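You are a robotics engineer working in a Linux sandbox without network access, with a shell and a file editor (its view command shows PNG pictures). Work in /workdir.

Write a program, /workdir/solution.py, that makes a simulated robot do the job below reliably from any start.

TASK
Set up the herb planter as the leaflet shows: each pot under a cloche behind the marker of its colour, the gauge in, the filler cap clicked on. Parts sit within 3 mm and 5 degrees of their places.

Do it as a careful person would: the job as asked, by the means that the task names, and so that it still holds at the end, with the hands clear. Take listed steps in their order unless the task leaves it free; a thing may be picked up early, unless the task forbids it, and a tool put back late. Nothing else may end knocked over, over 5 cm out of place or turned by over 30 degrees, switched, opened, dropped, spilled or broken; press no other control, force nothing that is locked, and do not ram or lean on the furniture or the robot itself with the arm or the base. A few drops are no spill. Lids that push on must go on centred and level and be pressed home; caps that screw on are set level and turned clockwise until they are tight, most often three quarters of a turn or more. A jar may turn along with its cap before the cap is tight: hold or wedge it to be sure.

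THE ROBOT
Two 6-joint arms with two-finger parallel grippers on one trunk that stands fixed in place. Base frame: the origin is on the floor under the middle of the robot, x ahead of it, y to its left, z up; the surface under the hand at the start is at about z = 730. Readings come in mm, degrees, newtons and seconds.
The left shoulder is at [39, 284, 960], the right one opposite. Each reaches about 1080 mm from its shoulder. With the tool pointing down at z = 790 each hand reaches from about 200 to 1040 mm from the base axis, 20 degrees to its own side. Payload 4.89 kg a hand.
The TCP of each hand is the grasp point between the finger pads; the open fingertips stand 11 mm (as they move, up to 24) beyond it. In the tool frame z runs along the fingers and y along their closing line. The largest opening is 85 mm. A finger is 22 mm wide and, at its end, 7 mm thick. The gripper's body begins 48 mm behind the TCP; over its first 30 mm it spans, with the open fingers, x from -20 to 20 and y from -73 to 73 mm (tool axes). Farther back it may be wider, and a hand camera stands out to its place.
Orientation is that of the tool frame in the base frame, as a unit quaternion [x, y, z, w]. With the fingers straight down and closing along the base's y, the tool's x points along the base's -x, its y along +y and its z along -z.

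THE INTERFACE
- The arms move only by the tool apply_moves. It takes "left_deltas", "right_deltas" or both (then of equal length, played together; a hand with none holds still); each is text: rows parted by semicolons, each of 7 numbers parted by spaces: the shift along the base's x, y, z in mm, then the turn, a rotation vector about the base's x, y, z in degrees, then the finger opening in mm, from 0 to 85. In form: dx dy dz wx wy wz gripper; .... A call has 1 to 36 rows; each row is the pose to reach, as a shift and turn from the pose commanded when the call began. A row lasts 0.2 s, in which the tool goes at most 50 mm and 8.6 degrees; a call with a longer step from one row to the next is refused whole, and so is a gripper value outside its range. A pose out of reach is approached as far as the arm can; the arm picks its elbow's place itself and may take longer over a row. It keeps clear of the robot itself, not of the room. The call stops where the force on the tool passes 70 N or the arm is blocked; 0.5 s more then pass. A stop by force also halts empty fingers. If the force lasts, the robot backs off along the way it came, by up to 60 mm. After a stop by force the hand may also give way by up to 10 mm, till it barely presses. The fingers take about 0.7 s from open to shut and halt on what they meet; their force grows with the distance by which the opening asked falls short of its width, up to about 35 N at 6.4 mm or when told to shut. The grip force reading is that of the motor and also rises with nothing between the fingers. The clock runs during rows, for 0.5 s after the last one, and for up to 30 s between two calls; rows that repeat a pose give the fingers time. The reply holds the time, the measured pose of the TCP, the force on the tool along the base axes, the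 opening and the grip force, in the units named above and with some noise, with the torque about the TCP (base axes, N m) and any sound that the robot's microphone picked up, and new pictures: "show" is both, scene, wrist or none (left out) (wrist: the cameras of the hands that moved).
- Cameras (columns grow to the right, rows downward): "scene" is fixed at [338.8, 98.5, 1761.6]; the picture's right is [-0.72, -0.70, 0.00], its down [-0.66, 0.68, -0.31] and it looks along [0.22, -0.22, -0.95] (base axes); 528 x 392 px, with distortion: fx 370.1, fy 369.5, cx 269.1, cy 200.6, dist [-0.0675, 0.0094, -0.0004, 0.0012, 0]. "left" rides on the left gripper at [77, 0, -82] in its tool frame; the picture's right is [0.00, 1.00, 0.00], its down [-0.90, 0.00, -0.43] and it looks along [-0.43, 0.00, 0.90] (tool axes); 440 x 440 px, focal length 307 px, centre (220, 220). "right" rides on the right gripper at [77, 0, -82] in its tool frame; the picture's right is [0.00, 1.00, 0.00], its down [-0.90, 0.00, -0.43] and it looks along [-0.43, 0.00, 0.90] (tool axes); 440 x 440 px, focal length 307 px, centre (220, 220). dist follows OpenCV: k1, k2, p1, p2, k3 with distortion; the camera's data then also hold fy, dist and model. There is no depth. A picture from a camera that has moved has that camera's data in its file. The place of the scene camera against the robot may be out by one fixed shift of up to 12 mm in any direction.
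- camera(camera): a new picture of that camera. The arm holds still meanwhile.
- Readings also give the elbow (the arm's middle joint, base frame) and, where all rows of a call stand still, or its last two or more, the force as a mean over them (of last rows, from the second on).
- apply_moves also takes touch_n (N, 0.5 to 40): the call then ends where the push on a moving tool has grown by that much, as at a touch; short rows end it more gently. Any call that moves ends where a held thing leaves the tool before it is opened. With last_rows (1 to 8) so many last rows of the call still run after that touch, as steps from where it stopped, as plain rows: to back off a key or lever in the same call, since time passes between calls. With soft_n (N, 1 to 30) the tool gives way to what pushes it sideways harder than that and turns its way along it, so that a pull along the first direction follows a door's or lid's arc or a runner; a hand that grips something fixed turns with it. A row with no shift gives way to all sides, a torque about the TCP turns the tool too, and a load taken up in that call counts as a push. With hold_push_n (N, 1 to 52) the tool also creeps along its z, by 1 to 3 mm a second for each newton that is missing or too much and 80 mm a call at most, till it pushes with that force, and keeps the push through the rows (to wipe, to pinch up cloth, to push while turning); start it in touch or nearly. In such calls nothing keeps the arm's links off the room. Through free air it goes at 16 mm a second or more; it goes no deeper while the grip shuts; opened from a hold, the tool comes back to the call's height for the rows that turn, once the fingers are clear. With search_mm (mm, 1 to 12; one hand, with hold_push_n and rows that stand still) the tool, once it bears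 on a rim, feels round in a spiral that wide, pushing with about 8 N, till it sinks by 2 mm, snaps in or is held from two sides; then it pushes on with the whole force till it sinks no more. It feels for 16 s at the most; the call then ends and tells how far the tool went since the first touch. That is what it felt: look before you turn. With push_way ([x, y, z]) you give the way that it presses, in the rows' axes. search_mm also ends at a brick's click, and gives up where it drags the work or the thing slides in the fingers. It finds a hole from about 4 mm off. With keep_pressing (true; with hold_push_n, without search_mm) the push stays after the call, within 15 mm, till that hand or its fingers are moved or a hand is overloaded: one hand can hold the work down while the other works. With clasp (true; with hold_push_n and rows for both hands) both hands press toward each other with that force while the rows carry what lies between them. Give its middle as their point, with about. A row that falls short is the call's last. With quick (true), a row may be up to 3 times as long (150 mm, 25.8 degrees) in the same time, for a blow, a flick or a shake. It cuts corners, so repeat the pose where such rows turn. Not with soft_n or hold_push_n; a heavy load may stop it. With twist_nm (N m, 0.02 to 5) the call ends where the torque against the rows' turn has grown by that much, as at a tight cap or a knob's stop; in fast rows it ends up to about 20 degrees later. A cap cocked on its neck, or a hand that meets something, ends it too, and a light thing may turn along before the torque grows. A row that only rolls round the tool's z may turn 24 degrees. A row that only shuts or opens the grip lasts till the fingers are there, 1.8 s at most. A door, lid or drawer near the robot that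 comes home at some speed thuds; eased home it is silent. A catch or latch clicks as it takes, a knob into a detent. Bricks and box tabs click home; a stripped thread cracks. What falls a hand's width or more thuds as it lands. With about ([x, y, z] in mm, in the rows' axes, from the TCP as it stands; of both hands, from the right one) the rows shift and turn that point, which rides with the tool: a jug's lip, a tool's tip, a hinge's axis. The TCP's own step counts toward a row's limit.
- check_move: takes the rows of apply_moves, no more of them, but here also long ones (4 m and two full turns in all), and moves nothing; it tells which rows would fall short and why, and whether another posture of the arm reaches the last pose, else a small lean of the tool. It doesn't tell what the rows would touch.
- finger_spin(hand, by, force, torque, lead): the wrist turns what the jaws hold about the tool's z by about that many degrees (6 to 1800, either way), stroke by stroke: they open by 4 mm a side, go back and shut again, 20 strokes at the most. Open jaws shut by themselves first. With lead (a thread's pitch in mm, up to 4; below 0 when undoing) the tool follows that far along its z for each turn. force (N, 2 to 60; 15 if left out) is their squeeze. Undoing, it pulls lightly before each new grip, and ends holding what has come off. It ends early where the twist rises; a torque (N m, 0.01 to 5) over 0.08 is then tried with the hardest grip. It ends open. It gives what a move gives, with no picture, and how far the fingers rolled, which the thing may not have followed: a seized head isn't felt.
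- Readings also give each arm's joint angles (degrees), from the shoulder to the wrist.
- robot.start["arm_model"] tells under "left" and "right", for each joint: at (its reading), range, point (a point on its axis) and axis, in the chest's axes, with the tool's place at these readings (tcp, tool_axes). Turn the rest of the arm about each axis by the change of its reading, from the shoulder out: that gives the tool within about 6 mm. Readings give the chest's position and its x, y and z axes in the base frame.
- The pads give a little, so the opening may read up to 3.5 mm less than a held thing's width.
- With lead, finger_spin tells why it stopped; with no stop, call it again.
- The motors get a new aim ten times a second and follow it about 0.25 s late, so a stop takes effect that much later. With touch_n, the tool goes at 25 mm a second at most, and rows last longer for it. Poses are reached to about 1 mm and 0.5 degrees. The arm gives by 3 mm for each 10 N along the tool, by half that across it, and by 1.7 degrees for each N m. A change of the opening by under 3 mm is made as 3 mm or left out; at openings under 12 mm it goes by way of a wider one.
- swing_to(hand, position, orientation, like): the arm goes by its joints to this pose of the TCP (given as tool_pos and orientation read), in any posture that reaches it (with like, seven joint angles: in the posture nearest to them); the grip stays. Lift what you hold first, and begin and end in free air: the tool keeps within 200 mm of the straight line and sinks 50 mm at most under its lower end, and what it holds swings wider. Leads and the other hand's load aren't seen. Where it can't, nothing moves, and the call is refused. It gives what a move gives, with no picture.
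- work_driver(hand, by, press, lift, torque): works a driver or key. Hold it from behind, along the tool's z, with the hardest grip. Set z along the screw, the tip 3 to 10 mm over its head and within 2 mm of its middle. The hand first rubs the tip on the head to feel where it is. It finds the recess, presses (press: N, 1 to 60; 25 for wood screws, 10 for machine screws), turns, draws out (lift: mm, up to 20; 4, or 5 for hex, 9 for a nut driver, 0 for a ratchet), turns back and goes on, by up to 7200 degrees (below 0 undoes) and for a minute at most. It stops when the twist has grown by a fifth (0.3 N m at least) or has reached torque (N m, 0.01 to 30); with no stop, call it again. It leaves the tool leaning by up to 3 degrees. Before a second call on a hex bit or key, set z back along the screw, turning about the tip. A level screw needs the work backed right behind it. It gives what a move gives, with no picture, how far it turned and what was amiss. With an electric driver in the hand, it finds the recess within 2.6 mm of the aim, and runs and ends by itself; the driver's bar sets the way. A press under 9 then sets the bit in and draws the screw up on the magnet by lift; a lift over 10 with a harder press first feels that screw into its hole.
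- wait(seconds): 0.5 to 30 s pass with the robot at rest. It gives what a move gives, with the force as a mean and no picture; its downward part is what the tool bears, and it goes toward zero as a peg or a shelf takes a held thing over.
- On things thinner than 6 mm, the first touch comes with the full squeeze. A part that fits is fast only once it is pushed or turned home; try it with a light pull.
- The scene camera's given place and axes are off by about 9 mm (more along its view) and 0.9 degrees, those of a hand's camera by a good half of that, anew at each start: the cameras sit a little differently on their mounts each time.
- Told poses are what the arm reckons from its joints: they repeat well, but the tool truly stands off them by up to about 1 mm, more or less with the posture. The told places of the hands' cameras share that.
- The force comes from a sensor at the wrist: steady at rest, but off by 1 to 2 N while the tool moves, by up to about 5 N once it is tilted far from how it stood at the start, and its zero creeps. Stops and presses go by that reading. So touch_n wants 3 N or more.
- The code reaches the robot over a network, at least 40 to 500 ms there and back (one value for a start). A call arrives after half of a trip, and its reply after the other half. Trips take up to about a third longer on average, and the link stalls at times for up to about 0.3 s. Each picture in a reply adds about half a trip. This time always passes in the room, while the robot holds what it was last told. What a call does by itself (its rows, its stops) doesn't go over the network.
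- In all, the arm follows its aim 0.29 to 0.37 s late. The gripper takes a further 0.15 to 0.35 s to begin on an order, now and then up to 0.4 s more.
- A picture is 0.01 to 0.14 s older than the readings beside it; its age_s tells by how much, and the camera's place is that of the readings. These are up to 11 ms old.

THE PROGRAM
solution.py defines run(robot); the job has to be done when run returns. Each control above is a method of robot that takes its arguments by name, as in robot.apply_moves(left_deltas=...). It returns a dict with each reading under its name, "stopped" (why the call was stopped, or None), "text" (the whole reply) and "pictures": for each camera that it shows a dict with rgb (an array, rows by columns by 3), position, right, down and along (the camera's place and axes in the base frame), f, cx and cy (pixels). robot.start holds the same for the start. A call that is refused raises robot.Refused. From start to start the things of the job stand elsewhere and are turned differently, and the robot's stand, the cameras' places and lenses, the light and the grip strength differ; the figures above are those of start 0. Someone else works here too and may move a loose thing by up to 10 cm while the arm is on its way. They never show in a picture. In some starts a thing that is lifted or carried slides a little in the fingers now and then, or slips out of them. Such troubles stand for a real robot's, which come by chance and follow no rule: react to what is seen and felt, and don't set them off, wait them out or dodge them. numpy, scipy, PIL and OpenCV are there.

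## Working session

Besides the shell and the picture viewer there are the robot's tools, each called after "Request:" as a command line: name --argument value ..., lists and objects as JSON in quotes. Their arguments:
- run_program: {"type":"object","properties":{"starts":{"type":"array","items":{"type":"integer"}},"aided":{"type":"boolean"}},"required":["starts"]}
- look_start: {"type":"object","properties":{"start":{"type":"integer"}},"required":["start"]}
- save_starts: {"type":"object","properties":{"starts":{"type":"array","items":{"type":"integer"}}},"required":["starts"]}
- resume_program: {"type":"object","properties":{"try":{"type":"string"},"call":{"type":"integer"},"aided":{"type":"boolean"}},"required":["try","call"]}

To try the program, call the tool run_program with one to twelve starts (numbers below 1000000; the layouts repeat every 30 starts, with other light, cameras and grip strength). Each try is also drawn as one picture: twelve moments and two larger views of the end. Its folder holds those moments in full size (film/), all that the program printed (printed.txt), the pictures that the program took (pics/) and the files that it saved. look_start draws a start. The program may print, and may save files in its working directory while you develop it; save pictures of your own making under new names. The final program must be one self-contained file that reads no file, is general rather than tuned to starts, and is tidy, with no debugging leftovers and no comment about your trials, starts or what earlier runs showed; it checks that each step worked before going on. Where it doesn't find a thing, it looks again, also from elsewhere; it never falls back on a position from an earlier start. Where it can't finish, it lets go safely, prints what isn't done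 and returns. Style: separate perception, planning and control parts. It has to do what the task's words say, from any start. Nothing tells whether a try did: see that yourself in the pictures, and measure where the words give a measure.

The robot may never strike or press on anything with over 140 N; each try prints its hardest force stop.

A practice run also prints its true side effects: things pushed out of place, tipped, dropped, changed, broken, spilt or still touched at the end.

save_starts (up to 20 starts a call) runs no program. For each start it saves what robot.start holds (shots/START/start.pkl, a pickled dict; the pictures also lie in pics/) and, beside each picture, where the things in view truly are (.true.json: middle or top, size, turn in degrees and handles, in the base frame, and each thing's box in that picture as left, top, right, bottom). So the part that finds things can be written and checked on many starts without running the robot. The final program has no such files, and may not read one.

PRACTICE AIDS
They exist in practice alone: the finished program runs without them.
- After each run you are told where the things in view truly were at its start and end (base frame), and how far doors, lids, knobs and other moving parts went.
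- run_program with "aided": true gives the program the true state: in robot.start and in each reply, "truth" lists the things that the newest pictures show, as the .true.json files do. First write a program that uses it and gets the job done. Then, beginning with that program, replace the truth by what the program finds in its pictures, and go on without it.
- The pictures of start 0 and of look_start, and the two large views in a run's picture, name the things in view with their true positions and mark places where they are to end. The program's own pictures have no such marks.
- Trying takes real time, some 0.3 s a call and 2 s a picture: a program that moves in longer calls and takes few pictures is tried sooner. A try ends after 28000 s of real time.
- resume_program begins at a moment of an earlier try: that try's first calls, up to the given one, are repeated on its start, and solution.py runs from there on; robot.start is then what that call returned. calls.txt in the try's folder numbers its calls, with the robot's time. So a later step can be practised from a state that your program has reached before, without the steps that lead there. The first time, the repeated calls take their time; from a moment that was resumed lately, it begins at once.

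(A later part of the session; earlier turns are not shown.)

View /tmp/a.png

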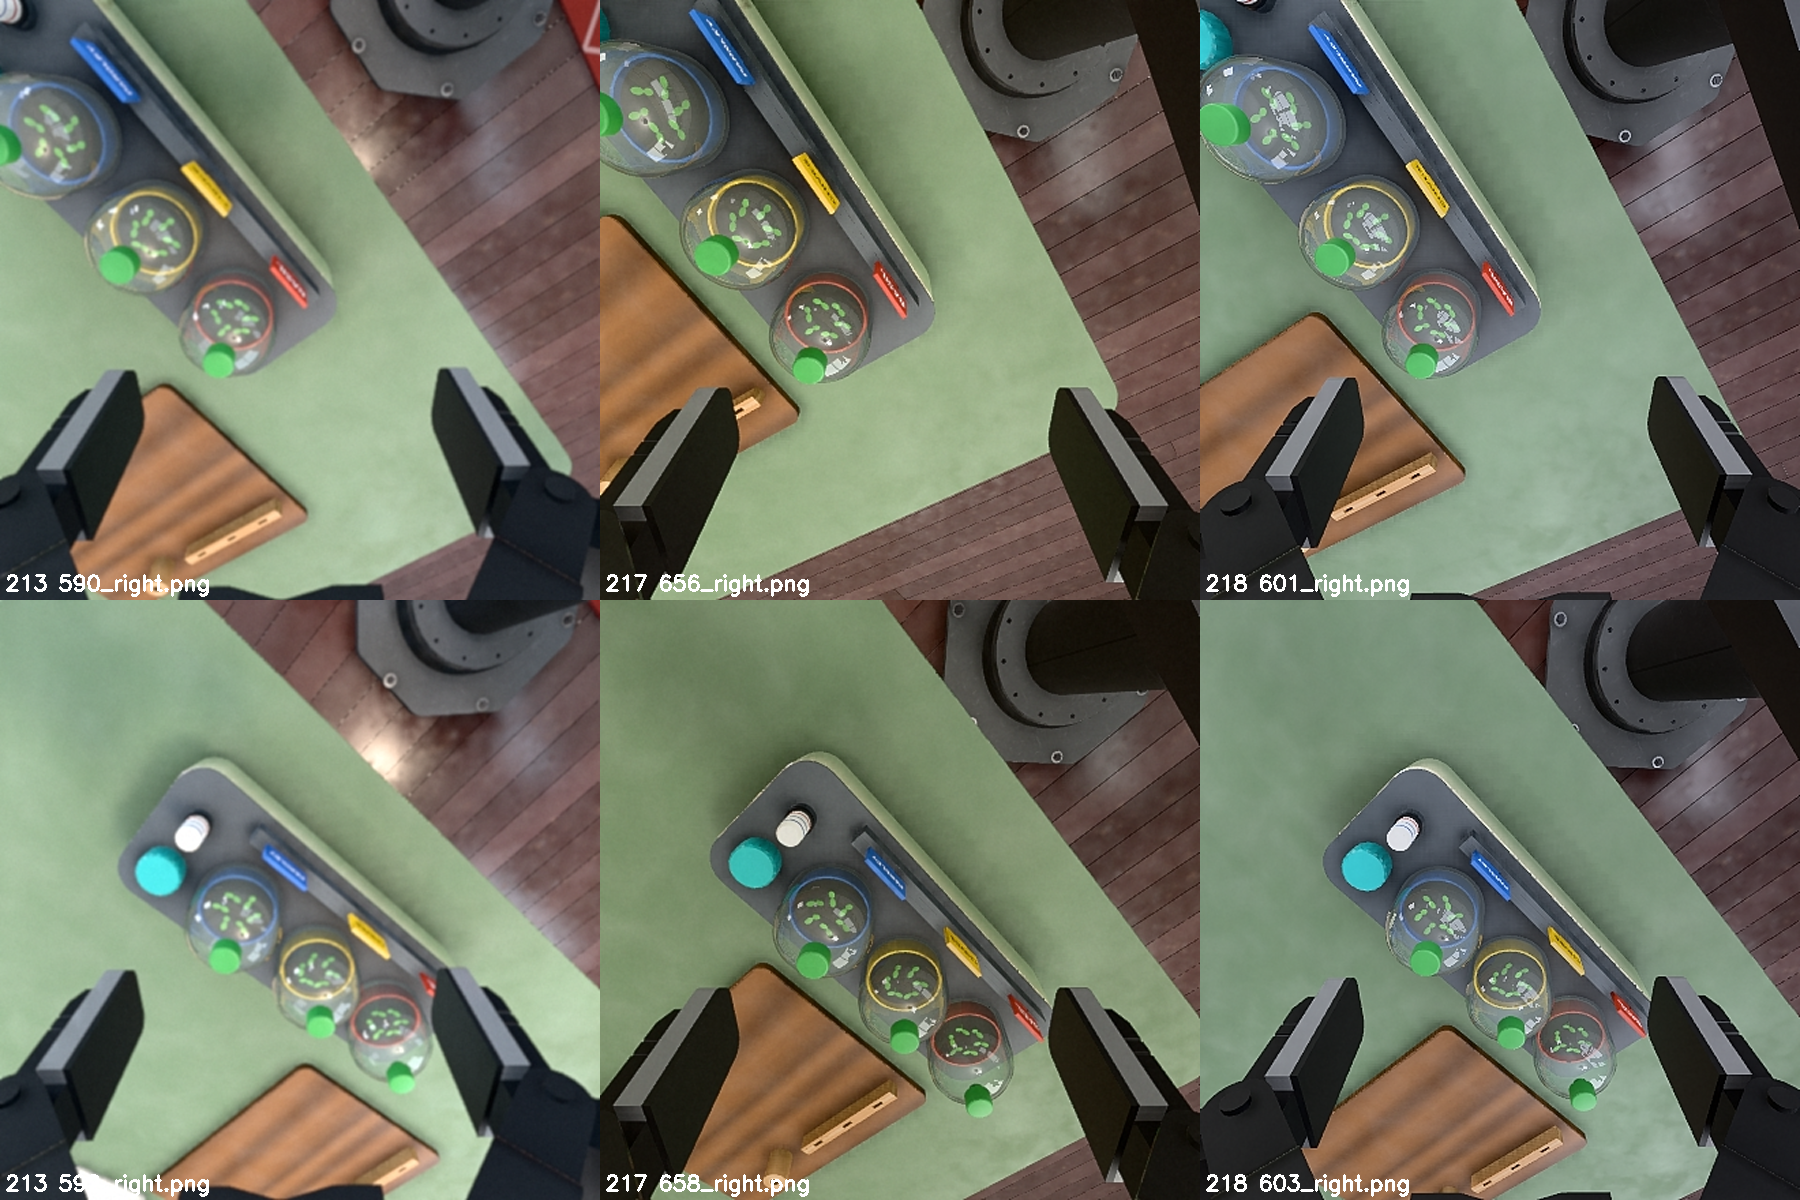

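Request:
run_program --starts '[224,225,226,227,228,229,230,231,232,233,234,235]'

```text
start 224: the program ran to its end; ended at 1288 s after 725 calls; force stops 0; side effects: none; picture: runs/038_start224/film.png
truly, at the start (base frame, mm): planter trough middle [648.0, -271.0, 759.0], turned 38.0 degrees; planter deck middle [745.0, 0.0, 753.0], turned 0.0 degrees; red basil pot middle [840.0, -495.0, 768.0], turned -90.0 degrees; red basil marker middle [673.0, 122.0, 759.0], turned 0.0 degrees; cloche middle [650.0, -605.0, 778.0], turned -90.0 degrees; yellow chives pot middle [650.0, -495.0, 768.0], turned -90.0 degrees; yellow chives marker middle [718.0, 122.0, 759.0], turned 0.0 degrees; cloche middle [745.0, -605.0, 778.0], turned -90.0 degrees; blue parsley pot middle [746.0, -471.0, 768.0], turned -17.0 degrees; blue parsley marker middle [628.0, 122.0, 759.0], turned 0.0 degrees; cloche middle [840.0, -605.0, 778.0], turned -90.0 degrees; water gauge middle [785.0, 122.0, 783.0], turned -90.0 degrees; filler cap middle [855.0, 122.0, 748.0], turned -90.0 degrees; planter deck board middle [745.0, 50.0, 750.0], turned -90.0 degrees
truly, at the end (base frame, mm): planter trough middle [450.0, -21.0, 759.0], turned -90.0 degrees; planter deck middle [451.0, -22.0, 794.0], turned -90.0 degrees; red basil pot middle [461.0, 70.0, 778.0], turned -65.0 degrees; red basil marker middle [409.0, 70.0, 811.0], turned -90.0 degrees; cloche middle [461.0, 70.0, 830.0], turned -34.0 degrees; yellow chives pot middle [461.0, -6.0, 778.0], turned -45.0 degrees; yellow chives marker middle [408.0, -6.0, 811.0], turned -90.0 degrees; cloche middle [461.0, -6.0, 830.0], turned -31.0 degrees; blue parsley pot middle [461.0, -83.0, 778.0], turned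 28.0 degrees; blue parsley marker middle [408.0, -82.0, 811.0], turned -90.0 degrees; cloche middle [461.0, -83.0, 830.0], turned -19.0 degrees; water gauge middle [431.0, -139.0, 788.0], turned -105.0 degrees; filler cap middle [473.0, -139.0, 801.0], turned -120.0 degrees; herb pot board middle [745.0, -550.0, 735.0], turned -90.0 degrees
the deck: it slipped out of the fingers
the yellow marker: it slipped out of the fingers
the yellow marker: it stood on its edge and was pushed flat
the yellow marker: no hand can get at it
the yellow marker: it slipped out of the fingers
the yellow marker: no hand can get at it
cloche 1: it slipped out of the fingers
cloche 3: it slipped out of the fingers
The planter is set up.

start 225: the program ran to its end; ended at 1035 s after 559 calls; force stops 0; side effects: none; picture: runs/038_start225/film.png
truly, at the start (base frame, mm): planter trough middle [637.0, -130.0, 759.0], turned -4.0 degrees; planter deck middle [745.0, 50.0, 753.0], turned 0.0 degrees; red basil pot middle [835.0, -462.0, 768.0], turned -95.0 degrees; red basil marker middle [673.0, 172.0, 759.0], turned 0.0 degrees; cloche middle [637.0, -556.0, 778.0], turned -95.0 degrees; yellow chives pot middle [646.0, -447.0, 768.0], turned -95.0 degrees; yellow chives marker middle [718.0, 172.0, 759.0], turned 0.0 degrees; cloche middle [728.0, -549.0, 778.0], turned -149.0 degrees; blue parsley pot middle [740.0, -454.0, 768.0], turned -95.0 degrees; blue parsley marker middle [628.0, 172.0, 759.0], turned 0.0 degrees; cloche middle [826.0, -571.0, 778.0], turned -95.0 degrees; water gauge middle [785.0, 172.0, 783.0], turned -90.0 degrees; filler cap middle [855.0, 172.0, 748.0], turned -90.0 degrees; planter deck board middle [745.0, 100.0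, 750.0], turned -90.0 degrees
truly, at the end (base frame, mm): planter trough middle [450.0, -22.0, 759.0], turned -90.0 degrees; planter deck middle [450.0, -23.0, 794.0], turned -90.0 degrees; red basil pot middle [461.0, 69.0, 778.0], turned -65.0 degrees; red basil marker middle [409.0, 69.0, 811.0], turned -90.0 degrees; cloche middle [461.0, 68.0, 830.0], turned -47.0 degrees; yellow chives pot middle [461.0, -7.0, 778.0], turned -50.0 degrees; yellow chives marker middle [408.0, -7.0, 811.0], turned -90.0 degrees; cloche middle [461.0, -7.0, 830.0], turned -89.0 degrees; blue parsley pot middle [460.0, -83.0, 778.0], turned -50.0 degrees; blue parsley marker middle [409.0, -83.0, 811.0], turned -91.0 degrees; cloche middle [460.0, -84.0, 830.0], turned -34.0 degrees; water gauge middle [430.0, -140.0, 788.0], turned -105.0 degrees; filler cap middle [472.0, -140.0, 801.0], turned -120.0 degrees; herb pot board middle [736.0, -509.0, 735.0], turned -95.0 degrees
cloche 1: it is not between the fingers
The planter is set up.

start 226: the program ran to its end; ended at 980 s after 541 calls; force stops 0; side effects: none; picture: runs/038_start226/film.png
truly, at the start (base frame, mm): planter trough middle [576.0, -111.0, 759.0], turned 41.0 degrees; planter deck middle [598.0, 158.0, 753.0], turned -3.0 degrees; red basil pot middle [737.0, -353.0, 768.0], turned -92.0 degrees; red basil marker middle [573.0, 272.0, 759.0], turned 0.0 degrees; cloche middle [543.0, -456.0, 778.0], turned -92.0 degrees; yellow chives pot middle [547.0, -346.0, 768.0], turned -92.0 degrees; yellow chives marker middle [618.0, 272.0, 759.0], turned 0.0 degrees; cloche middle [638.0, -460.0, 778.0], turned -92.0 degrees; blue parsley pot middle [642.0, -350.0, 768.0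], turned -92.0 degrees; blue parsley marker middle [528.0, 272.0, 759.0], turned 0.0 degrees; cloche middle [733.0, -463.0, 778.0], turned -92.0 degrees; water gauge middle [685.0, 272.0, 783.0], turned -90.0 degrees; filler cap middle [755.0, 272.0, 748.0], turned -90.0 degrees; planter deck board middle [645.0, 200.0, 750.0], turned -90.0 degrees; leaflet middle [910.0, -100.0, 863.0], turned -90.0 degrees
truly, at the end (base frame, mm): planter trough middle [371.0, -82.0, 759.0], turned -90.0 degrees; planter deck middle [371.0, -83.0, 794.0], turned -90.0 degrees; red basil pot middle [381.0, 9.0, 778.0], turned -69.0 degrees; red basil marker middle [329.0, 9.0, 811.0], turned -91.0 degrees; cloche middle [381.0, 10.0, 830.0], turned -33.0 degrees; yellow chives pot middle [381.0, -67.0, 778.0], turned -62.0 degrees; yellow chives marker middle [329.0, -67.0, 811.0], turned -90.0 degrees; cloche middle [381.0, -67.0, 830.0], turned -48.0 degrees; blue parsley pot middle [381.0, -143.0, 778.0], turned -47.0 degrees; blue parsley marker middle [329.0, -143.0, 811.0], turned -91.0 degrees; cloche middle [381.0, -143.0, 830.0], turned -50.0 degrees; water gauge middle [350.0, -200.0, 788.0], turned -105.0 degrees; filler cap middle [393.0, -200.0, 801.0], turned -120.0 degrees; herb pot board middle [640.0, -405.0, 735.0], turned -92.0 degrees
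The planter is set up.

start 227: the program ran to its end; ended at 1013 s after 584 calls; force stops 0; side effects: none; picture: runs/038_start227/film.png
truly, at the start (base frame, mm): planter trough middle [736.0, -256.0, 759.0], turned -22.0 degrees; planter deck middle [745.0, -50.0, 753.0], turned 0.0 degrees; red basil pot middle [834.0, -558.0, 768.0], turned -98.0 degrees; red basil marker middle [673.0, 72.0, 759.0], turned 0.0 degrees; cloche middle [631.0, -641.0, 778.0], turned -98.0 degrees; yellow chives pot middle [646.0, -532.0, 768.0], turned -98.0 degrees; yellow chives marker middle [718.0, 72.0, 759.0], turned 0.0 degrees; cloche middle [725.0, -654.0, 778.0], turned -98.0 degrees; blue parsley pot middle [744.0, -526.0, 768.0], turned -123.0 degrees; blue parsley marker middle [628.0, 72.0, 759.0], turned 0.0 degrees; cloche middle [820.0, -667.0, 778.0], turned -98.0 degrees; water gauge middle [785.0, 72.0, 783.0], turned -90.0 degrees; filler cap middle [855.0, 72.0, 748.0], turned -90.0 degrees; leaflet middle [1010.0, -300.0, 863.0], turned -90.0 degrees; herb pot board middle [733.0, -599.0, 735.0], turned -98.0 degrees; planter deck board middle [745.0, 0.0, 750.0], turned -90.0 degrees
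truly, at the end (base frame, mm): planter trough middle [450.0, -18.0, 759.0], turned -90.0 degrees; planter deck middle [450.0, -18.0, 794.0], turned -90.0 degrees; red basil pot middle [461.0, 74.0, 778.0], turned -52.0 degrees; red basil marker middle [408.0, 73.0, 811.0], turned -90.0 degrees; cloche middle [460.0, -3.0, 830.0], turned -36.0 degrees; yellow chives pot middle [460.0, -3.0, 778.0], turned -52.0 degrees; yellow chives marker middle [408.0, -3.0, 811.0], turned -89.0 degrees; cloche middle [461.0, -79.0, 830.0], turned -37.0 degrees; blue parsley pot middle [461.0, -78.0, 778.0], turned 117.0 degrees; blue parsley marker middle [409.0, -78.0, 811.0], turned -90.0 degrees; cloche middle [461.0, 74.0, 830.0], turned -34.0 degrees; water gauge middle [431.0, -135.0, 788.0], turned -90.0 degrees; filler cap middle [472.0, -135.0, 801.0], turned -120.0 degrees; herb pot board middle [733.0, -599.0, 735.0], turned -98.0 degrees
the blue pot: it slipped out of the fingers
The planter is set up.

start 228: the program ran to its end; ended at 987 s after 587 calls; force stops 0; side effects: none; picture: runs/038_start228/film.png
truly, at the start (base frame, mm): planter trough middle [698.0, -284.0, 759.0], turned 29.0 degrees; planter deck middle [795.0, -50.0, 753.0], turned 0.0 degrees; red basil pot middle [885.0, -527.0, 768.0], turned 29.0 degrees; red basil marker middle [723.0, 72.0, 759.0], turned 0.0 degrees; cloche middle [700.0, -655.0, 778.0], turned -90.0 degrees; yellow chives pot middle [700.0, -545.0, 768.0], turned -90.0 degrees; yellow chives marker middle [768.0, 72.0, 759.0], turned 0.0 degrees; cloche middle [795.0, -655.0, 778.0], turned -90.0 degrees; blue parsley pot middle [795.0, -545.0, 768.0], turned -90.0 degrees; blue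 parsley marker middle [678.0, 72.0, 759.0], turned 0.0 degrees; cloche middle [890.0, -655.0, 778.0], turned -90.0 degrees; water gauge middle [835.0, 72.0, 783.0], turned -90.0 degrees; filler cap middle [888.0, 59.0, 748.0], turned -96.0 degrees; planter deck board middle [795.0, 0.0, 750.0], turned -90.0 degrees
truly, at the end (base frame, mm): planter trough middle [498.0, -5.0, 759.0], turned 90.0 degrees; planter deck middle [497.0, -5.0, 794.0], turned -90.0 degrees; red basil pot middle [506.0, 87.0, 778.0], turned 60.0 degrees; red basil marker middle [455.0, 87.0, 811.0], turned -90.0 degrees; cloche middle [506.0, 86.0, 830.0], turned -33.0 degrees; yellow chives pot middle [507.0, 11.0, 778.0], turned -30.0 degrees; yellow chives marker middle [455.0, 11.0, 811.0], turned -90.0 degrees; cloche middle [507.0, 10.0, 830.0], turned -31.0 degrees; blue parsley pot middle [507.0, -65.0, 778.0], turned -30.0 degrees; blue parsley marker middle [455.0, -65.0, 811.0], turned -90.0 degrees; cloche middle [508.0, -65.0, 830.0], turned -31.0 degrees; water gauge middle [477.0, -122.0, 788.0], turned -90.0 degrees; filler cap middle [519.0, -122.0, 801.0], turned -171.0 degrees
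the deck: it slipped out of the fingers
the blue marker: it slipped out of the fingers
The planter is set up.

start 229: the program ran to its end; ended at 889 s after 543 calls; force stops 0; side effects: none; picture: runs/038_start229/film.png
truly, at the start (base frame, mm): planter trough middle [832.0, -282.0, 759.0], turned -18.0 degrees; planter deck middle [845.0, -50.0, 753.0], turned 0.0 degrees; red basil pot middle [935.0, -545.0, 768.0], turned -88.0 degrees; red basil marker middle [773.0, 72.0, 759.0], turned 0.0 degrees; cloche middle [748.0, -660.0, 778.0], turned -88.0 degrees; yellow chives pot middle [752.0, -532.0, 768.0], turned 20.0 degrees; yellow chives marker middle [818.0, 72.0, 759.0], turned 0.0 degrees; cloche middle [843.0, -658.0, 778.0], turned -88.0 degrees; blue parsley pot middle [840.0, -548.0, 768.0], turned -88.0 degrees; blue parsley marker middle [728.0, 72.0, 759.0], turned 0.0 degrees; cloche middle [938.0, -655.0, 778.0], turned -88.0 degrees; water gauge middle [885.0, 72.0, 783.0], turned -90.0 degrees; filler cap middle [955.0, 72.0, 748.0], turned -90.0 degrees; planter deck board middle [845.0, 0.0, 750.0], turned -90.0 degrees
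truly, at the end (base frame, mm): planter trough middle [549.0, -26.0, 759.0], turned -90.0 degrees; planter deck middle [550.0, -26.0, 794.0], turned -90.0 degrees; red basil pot middle [559.0, 66.0, 778.0], turned -43.0 degrees; red basil marker middle [508.0, 65.0, 811.0], turned -90.0 degrees; cloche middle [561.0, -86.0, 830.0], turned -44.0 degrees; yellow chives pot middle [560.0, -10.0, 778.0], turned 65.0 degrees; yellow chives marker middle [508.0, -10.0, 811.0], turned -89.0 degrees; cloche middle [559.0, 66.0, 830.0], turned -30.0 degrees; blue parsley pot middle [560.0, -86.0, 778.0], turned -28.0 degrees; blue parsley marker middle [509.0, -87.0, 811.0], turned -90.0 degrees; cloche middle [560.0, -10.0, 830.0], turned -30.0 degrees; water gauge middle [530.0, -143.0, 788.0], turned -90.0 degrees; filler cap middle [572.0, -143.0, 801.0], turned -105.0 degrees
The planter is set up.

start 230: the program ran to its end; ended at 1043 s after 608 calls; force stops 0; side effects: none; picture: runs/038_start230/film.png
truly, at the start (base frame, mm): planter trough middle [577.0, -283.0, 759.0], turned -11.0 degrees; planter deck middle [695.0, 0.0, 753.0], turned 0.0 degrees; red basil pot middle [786.0, -493.0, 768.0], turned -91.0 degrees; red basil marker middle [623.0, 122.0, 759.0], turned 0.0 degrees; cloche middle [594.0, -600.0, 778.0], turned -91.0 degrees; yellow chives pot middle [596.0, -490.0, 768.0], turned -91.0 degrees; yellow chives marker middle [668.0, 122.0, 759.0], turned 0.0 degrees; cloche middle [689.0, -601.0, 778.0], turned -91.0 degrees; blue parsley pot middle [687.0, -465.0, 768.0], turned -23.0 degrees; blue parsley marker middle [578.0, 122.0, 759.0], turned 0.0 degrees; cloche middle [784.0, -603.0, 778.0], turned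 -91.0 degrees; water gauge middle [735.0, 122.0, 783.0], turned -90.0 degrees; filler cap middle [805.0, 122.0, 748.0], turned -90.0 degrees; planter deck board middle [695.0, 50.0, 750.0], turned -90.0 degrees; herb pot board middle [690.0, -546.0, 735.0], turned -91.0 degrees
truly, at the end (base frame, mm): planter trough middle [418.0, -21.0, 759.0], turned -90.0 degrees; planter deck middle [419.0, -22.0, 794.0], turned -90.0 degrees; red basil pot middle [429.0, 70.0, 778.0], turned -61.0 degrees; red basil marker middle [376.0, 70.0, 811.0], turned -90.0 degrees; cloche middle [429.0, 70.0, 830.0], turned -16.0 degrees; yellow chives pot middle [429.0, -6.0, 778.0], turned -61.0 degrees; yellow chives marker middle [377.0, -6.0, 811.0], turned -90.0 degrees; cloche middle [429.0, -6.0, 830.0], turned -32.0 degrees; blue parsley pot middle [429.0, -82.0, 778.0], turned 21.0 degrees; blue parsley marker middle [377.0, -82.0, 811.0], turned -90.0 degrees; cloche middle [429.0, -82.0, 830.0], turned -33.0 degrees; water gauge middle [399.0, -139.0, 788.0], turned 0.0 degrees; filler cap middle [440.0, -139.0, 801.0], turned -121.0 degrees; herb pot board middle [690.0, -546.0, 735.0], turned -91.0 degrees
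the gauge: it slipped out of the fingers
the gauge: no hand can get at it
the gauge: no hand can get at it
The planter is set up.

start 231: the program ran to its end; ended at 906 s after 541 calls; force stops 0; side effects: none; picture: runs/038_start231/film.png
truly, at the start (base frame, mm): planter trough middle [706.0, -181.0, 759.0], turned 3.0 degrees; planter deck middle [745.0, 65.0, 753.0], turned -32.0 degrees; red basil pot middle [890.0, -395.0, 768.0], turned -90.0 degrees; red basil marker middle [720.0, 222.0, 759.0], turned 1.0 degrees; cloche middle [700.0, -505.0, 778.0], turned -90.0 degrees; yellow chives pot middle [700.0, -395.0, 768.0], turned -90.0 degrees; yellow chives marker middle [765.0, 222.0, 759.0], turned 1.0 degrees; cloche middle [795.0, -505.0, 778.0], turned -90.0 degrees; blue parsley pot middle [787.0, -406.0, 768.0], turned 34.0 degrees; blue parsley marker middle [675.0, 221.0, 759.0], turned 1.0 degrees; cloche middle [890.0, -505.0, 778.0], turned -90.0 degrees; water gauge middle [832.0, 223.0, 783.0], turned -89.0 degrees; filler cap middle [883.0, 227.0, 748.0], turned -85.0 degrees; herb pot board middle [795.0, -450.0, 735.0], turned -90.0 degrees; planter deck board middle [793.0, 150.0, 750.0], turned -89.0 degrees; leaflet middle [1062.0, -53.0, 863.0], turned -90.0 degrees
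truly, at the end (base frame, mm): planter trough middle [500.0, -99.0, 759.0], turned -90.0 degrees; planter deck middle [499.0, -99.0, 794.0], turned -90.0 degrees; red basil pot middle [509.0, -6.0, 778.0], turned -60.0 degrees; red basil marker middle [457.0, -7.0, 811.0], turned -90.0 degrees; cloche middle [510.0, -159.0, 830.0], turned -46.0 degrees; yellow chives pot middle [509.0, -83.0, 778.0], turned -45.0 degrees; yellow chives marker middle [458.0, -83.0, 811.0], turned -90.0 degrees; cloche middle [508.0, -6.0, 830.0], turned -45.0 degrees; blue parsley pot middle [509.0, -158.0, 778.0], turned 79.0 degrees; blue parsley marker middle [457.0, -159.0, 811.0], turned -90.0 degrees; cloche middle [510.0, -82.0, 830.0], turned -60.0 degrees; water gauge middle [480.0, -215.0, 788.0], turned -104.0 degrees; filler cap middle [522.0, -215.0, 801.0], turned -115.0 degrees
The planter is set up.

start 232: the program ran to its end; ended at 1196 s after 654 calls; force stops 0; side effects: none; picture: runs/038_start232/film.png
truly, at the start (base frame, mm): planter trough middle [727.0, -253.0, 759.0], turned -128.0 degrees; planter deck middle [795.0, 0.0, 753.0], turned 0.0 degrees; red basil pot middle [909.0, -491.0, 768.0], turned 95.0 degrees; red basil marker middle [723.0, 122.0, 759.0], turned 0.0 degrees; cloche middle [700.0, -605.0, 778.0], turned -90.0 degrees; yellow chives pot middle [700.0, -495.0, 768.0], turned -90.0 degrees; yellow chives marker middle [768.0, 122.0, 759.0], turned 0.0 degrees; cloche middle [795.0, -605.0, 778.0], turned -90.0 degrees; blue parsley pot middle [795.0, -495.0, 768.0], turned -90.0 degrees; blue parsley marker middle [678.0, 122.0, 759.0], turned 0.0 degrees; cloche middle [890.0, -605.0, 778.0],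 turned -90.0 degrees; water gauge middle [835.0, 122.0, 783.0], turned -90.0 degrees; filler cap middle [905.0, 122.0, 748.0], turned -90.0 degrees; planter deck board middle [795.0, 50.0, 750.0], turned -90.0 degrees
truly, at the end (base frame, mm): planter trough middle [500.0, -18.0, 759.0], turned -90.0 degrees; planter deck middle [500.0, -18.0, 794.0], turned -90.0 degrees; red basil pot middle [508.0, 74.0, 778.0], turned 125.0 degrees; red basil marker middle [457.0, 73.0, 811.0], turned -90.0 degrees; cloche middle [510.0, 74.0, 830.0], turned -30.0 degrees; yellow chives pot middle [510.0, -2.0, 778.0], turned -60.0 degrees; yellow chives marker middle [458.0, -3.0, 811.0], turned -90.0 degrees; cloche middle [509.0, -2.0, 830.0], turned -31.0 degrees; blue parsley pot middle [510.0, -78.0, 778.0], turned 140.0 degrees; blue parsley marker middle [458.0, -79.0, 811.0], turned -89.0 degrees; cloche middle [511.0, -79.0, 830.0], turned -46.0 degrees; water gauge middle [480.0, -136.0, 788.0], turned -105.0 degrees; filler cap middle [522.0, -135.0, 801.0], turned -120.0 degrees
the blue pot: it slipped out of the fingers
the blue pot: it does not go into its seat
The planter is set up.

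start 233: the program ran to its end; ended at 1159 s after 649 calls; force stops 0; side effects: none; picture: runs/038_start233/film.png
truly, at the start (base frame, mm): planter trough middle [631.0, -266.0, 759.0], turned 11.0 degrees; planter deck middle [743.0, -27.0, 753.0], turned -1.0 degrees; red basil pot middle [840.0, -545.0, 768.0], turned -90.0 degrees; red basil marker middle [673.0, 96.0, 759.0], turned -1.0 degrees; cloche middle [650.0, -655.0, 778.0], turned -90.0 degrees; yellow chives pot middle [650.0, -545.0, 768.0], turned -90.0 degrees; yellow chives marker middle [718.0, 96.0, 759.0], turned -1.0 degrees; cloche middle [745.0, -655.0, 778.0], turned -90.0 degrees; blue parsley pot middle [762.0, -564.0, 768.0], turned -100.0 degrees; blue parsley marker middle [628.0, 96.0, 759.0], turned -1.0 degrees; cloche middle [840.0, -655.0, 778.0], turned -90.0 degrees; water gauge middle [785.0, 95.0, 783.0], turned -91.0 degrees; filler cap middle [866.0, 82.0, 748.0], turned -67.0 degrees; planter deck board middle [744.0, 23.0, 750.0], turned -91.0 degrees
truly, at the end (base frame, mm): planter trough middle [451.0, -20.0, 759.0], turned 90.0 degrees; planter deck middle [451.0, -19.0, 794.0], turned -90.0 degrees; red basil pot middle [461.0, 73.0, 778.0], turned -48.0 degrees; red basil marker middle [408.0, 73.0, 811.0], turned -90.0 degrees; cloche middle [461.0, -2.0, 830.0], turned -12.0 degrees; yellow chives pot middle [461.0, -2.0, 778.0], turned -46.0 degrees; yellow chives marker middle [409.0, -3.0, 811.0], turned -90.0 degrees; cloche middle [462.0, -78.0, 830.0], turned -31.0 degrees; blue parsley pot middle [461.0, -79.0, 778.0], turned 172.0 degrees; blue parsley marker middle [410.0, -79.0, 811.0], turned -90.0 degrees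; cloche middle [461.0, 73.0, 830.0], turned -32.0 degrees; water gauge middle [432.0, -136.0, 788.0], turned -90.0 degrees; filler cap middle [474.0, -136.0, 801.0], turned -83.0 degrees; herb pot board middle [745.0, -600.0, 735.0], turned -90.0 degrees
the blue pot: it slipped out of the fingers
the blue pot: it slipped out of the fingers
cloche 1: it slipped out of the fingers
cloche 2: it slipped out of the fingers
The planter is set up.

start 234: the program ran to its end; ended at 1110 s after 600 calls; force stops 0; side effects: none; picture: runs/038_start234/film.png
truly, at the start (base frame, mm): planter trough middle [713.0, -194.0, 759.0], turned 178.0 degrees; planter deck middle [745.0, 50.0, 753.0], turned 0.0 degrees; red basil pot middle [835.0, -450.0, 768.0], turned -88.0 degrees; red basil marker middle [673.0, 172.0, 759.0], turned 0.0 degrees; cloche middle [649.0, -567.0, 778.0], turned -88.0 degrees; yellow chives pot middle [649.0, -439.0, 768.0], turned 55.0 degrees; yellow chives marker middle [718.0, 172.0, 759.0], turned 0.0 degrees; cloche middle [744.0, -564.0, 778.0], turned -88.0 degrees; blue parsley pot middle [740.0, -454.0, 768.0], turned -88.0 degrees; blue parsley marker middle [628.0, 172.0, 759.0], turned 0.0 degrees; cloche middle [839.0, -560.0, 778.0], turned -88.0 degrees; water gauge middle [785.0, 172.0, 783.0], turned -90.0 degrees; filler cap middle [855.0, 172.0, 748.0], turned -90.0 degrees; planter deck board middle [745.0, 100.0, 750.0], turned -90.0 degrees
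truly, at the end (base frame, mm): planter trough middle [450.0, -19.0, 759.0], turned 90.0 degrees; planter deck middle [451.0, -19.0, 794.0], turned -90.0 degrees; red basil pot middle [461.0, 73.0, 778.0], turned 19.0 degrees; red basil marker middle [409.0, 73.0, 811.0], turned -91.0 degrees; cloche middle [461.0, 73.0, 830.0], turned 79.0 degrees; yellow chives pot middle [461.0, -3.0, 778.0], turned 100.0 degrees; yellow chives marker middle [408.0, -3.0, 811.0], turned -90.0 degrees; cloche middle [461.0, -2.0, 830.0], turned -28.0 degrees; blue parsley pot middle [461.0, -79.0, 778.0], turned -42.0 degrees; blue parsley marker middle [409.0, -79.0, 811.0], turned -90.0 degrees; cloche middle [460.0, -79.0, 830.0], turned -31.0 degrees; water gauge middle [431.0, -135.0, 788.0], turned -106.0 degrees; filler cap middle [472.0, -136.0, 801.0], turned -108.0 degrees; herb pot board middle [742.0, -509.0, 735.0], turned -88.0 degrees
cloche 1: it slipped out of the fingers
The planter is set up.

start 235: the program ran to its end; ended at 1021 s after 538 calls; force stops 0; side effects: none; picture: runs/038_start235/film.png
truly, at the start (base frame, mm): planter trough middle [644.0, -164.0, 759.0], turned 154.0 degrees; planter deck middle [745.0, 50.0, 753.0], turned 0.0 degrees; red basil pot middle [856.0, -455.0, 768.0], turned 20.0 degrees; red basil marker middle [673.0, 172.0, 759.0], turned 0.0 degrees; cloche middle [650.0, -555.0, 778.0], turned -90.0 degrees; yellow chives pot middle [650.0, -445.0, 768.0], turned -90.0 degrees; yellow chives marker middle [718.0, 172.0, 759.0], turned 0.0 degrees; cloche middle [745.0, -555.0, 778.0], turned -90.0 degrees; blue parsley pot middle [736.0, -455.0, 768.0], turned 131.0 degrees; blue parsley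 marker middle [628.0, 172.0, 759.0], turned 0.0 degrees; cloche middle [840.0, -555.0, 778.0], turned -90.0 degrees; water gauge middle [785.0, 172.0, 783.0], turned -90.0 degrees; filler cap middle [843.0, 170.0, 748.0], turned 109.0 degrees; planter deck board middle [745.0, 100.0, 750.0], turned -90.0 degrees
truly, at the end (base frame, mm): planter trough middle [449.0, -20.0, 759.0], turned 90.0 degrees; planter deck middle [449.0, -19.0, 794.0], turned -90.0 degrees; red basil pot middle [459.0, 73.0, 778.0], turned 50.0 degrees; red basil marker middle [406.0, 73.0, 811.0], turned -90.0 degrees; cloche middle [459.0, 73.0, 830.0], turned -31.0 degrees; yellow chives pot middle [458.0, -3.0, 778.0], turned -45.0 degrees; yellow chives marker middle [406.0, -4.0, 811.0], turned -90.0 degrees; cloche middle [459.0, -3.0, 830.0], turned -31.0 degrees; blue parsley pot middle [458.0, -80.0, 778.0], turned 176.0 degrees; blue parsley marker middle [407.0, -79.0, 811.0], turned -90.0 degrees; cloche middle [459.0, -80.0, 830.0], turned -31.0 degrees; water gauge middle [429.0, -137.0, 788.0], turned -105.0 degrees; filler cap middle [471.0, -136.0, 801.0], turned 79.0 degrees; herb pot board middle [745.0, -500.0, 735.0], turned -90.0 degrees
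The planter is set up.
```

```bash
cd /workdir; md5sum solution.py dev/final_v2.py runs/038_start235/solution.py; wc -l solution.py; grep -n "^import\|^from" solution.py; echo "-- file access / leftovers:"; grep -n -i "open(\|pickle\|imread\|imwrite\|truth\|np.load\|todo\|debug\|trial\|earlier run" solution.py; echo "-- slips per try:"; grep -c "slipped" runs/03[78]_*/printed.txt | grep -v ":0"; cat runs/03[78]_*/printed.txt | sed 's/^[^:]*: //' | sort | uniq -c
```

```text
a9a7b1db29ab5223f90b99b8f3b83104  solution.py
a9a7b1db29ab5223f90b99b8f3b83104  dev/final_v2.py
a9a7b1db29ab5223f90b99b8f3b83104  runs/038_start235/solution.py
2237 solution.py
9:import itertools
10:from dataclasses import dataclass, field, replace
11:from functools import cached_property
13:import cv2
14:import numpy as np
15:from scipy.ndimage import binary_fill_holes, gaussian_filter1d
16:from scipy.optimize import least_squares
17:from scipy.spatial import ConvexHull
18:from scipy.spatial.transform import Rotation
-- file access / leftovers:
-- slips per try:
runs/037_start212/printed.txt:1
runs/037_start217/printed.txt:2
runs/038_start224/printed.txt:5
runs/038_start227/printed.txt:1
runs/038_start228/printed.txt:2
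runs/038_start230/printed.txt:1
runs/038_start232/printed.txt:1
runs/038_start233/printed.txt:4
runs/038_start234/printed.txt:1
     24 The planter is set up.
      1 it does not go into its seat
      2 it is not between the fingers
     18 it slipped out of the fingers
      1 it stood on its edge and was pushed flat
      5 no hand can get at it
```

View /workdir/runs/038_start224/film.png

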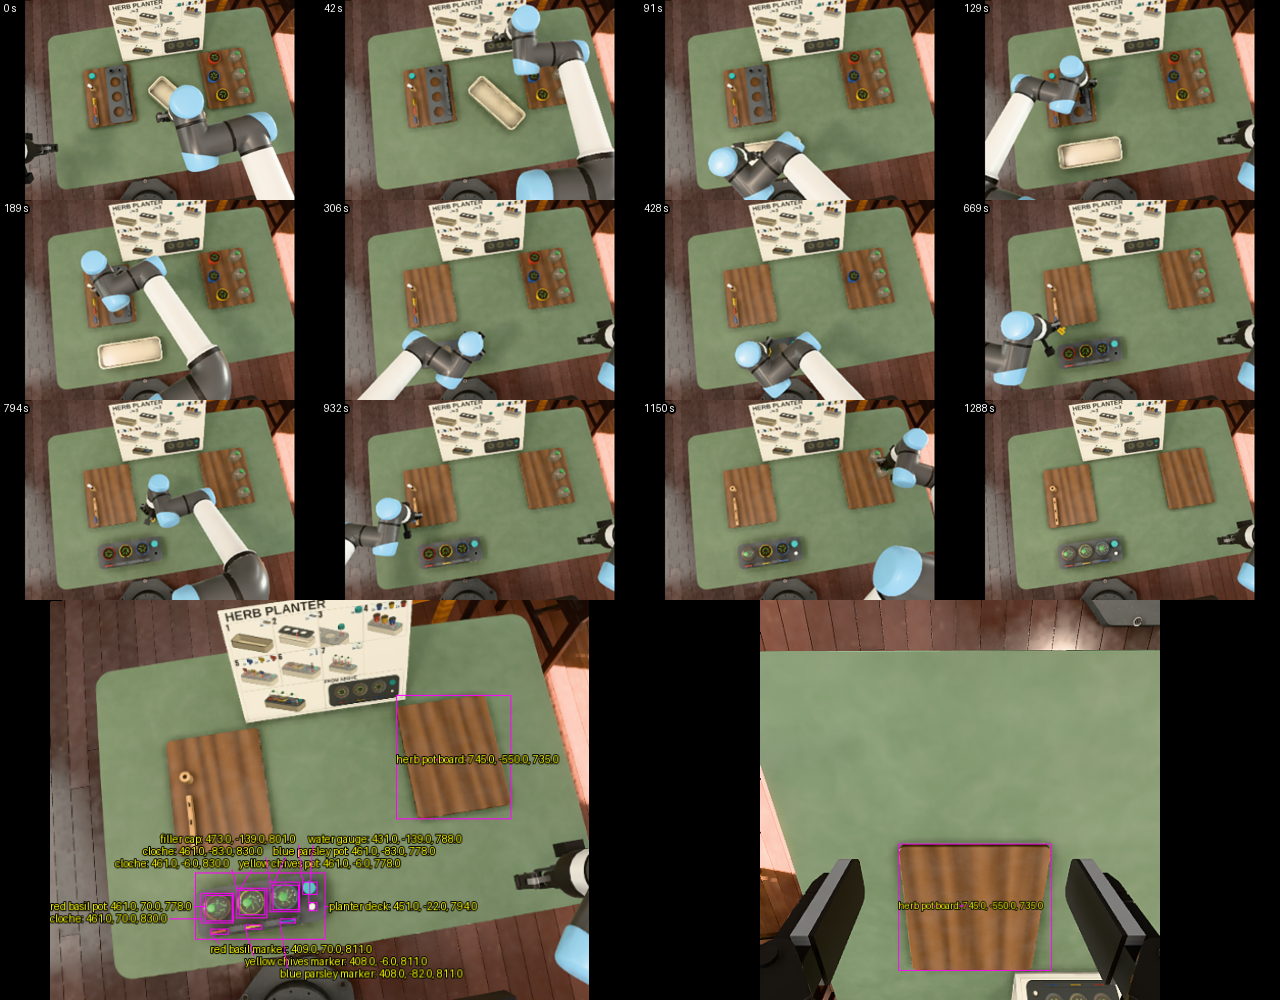

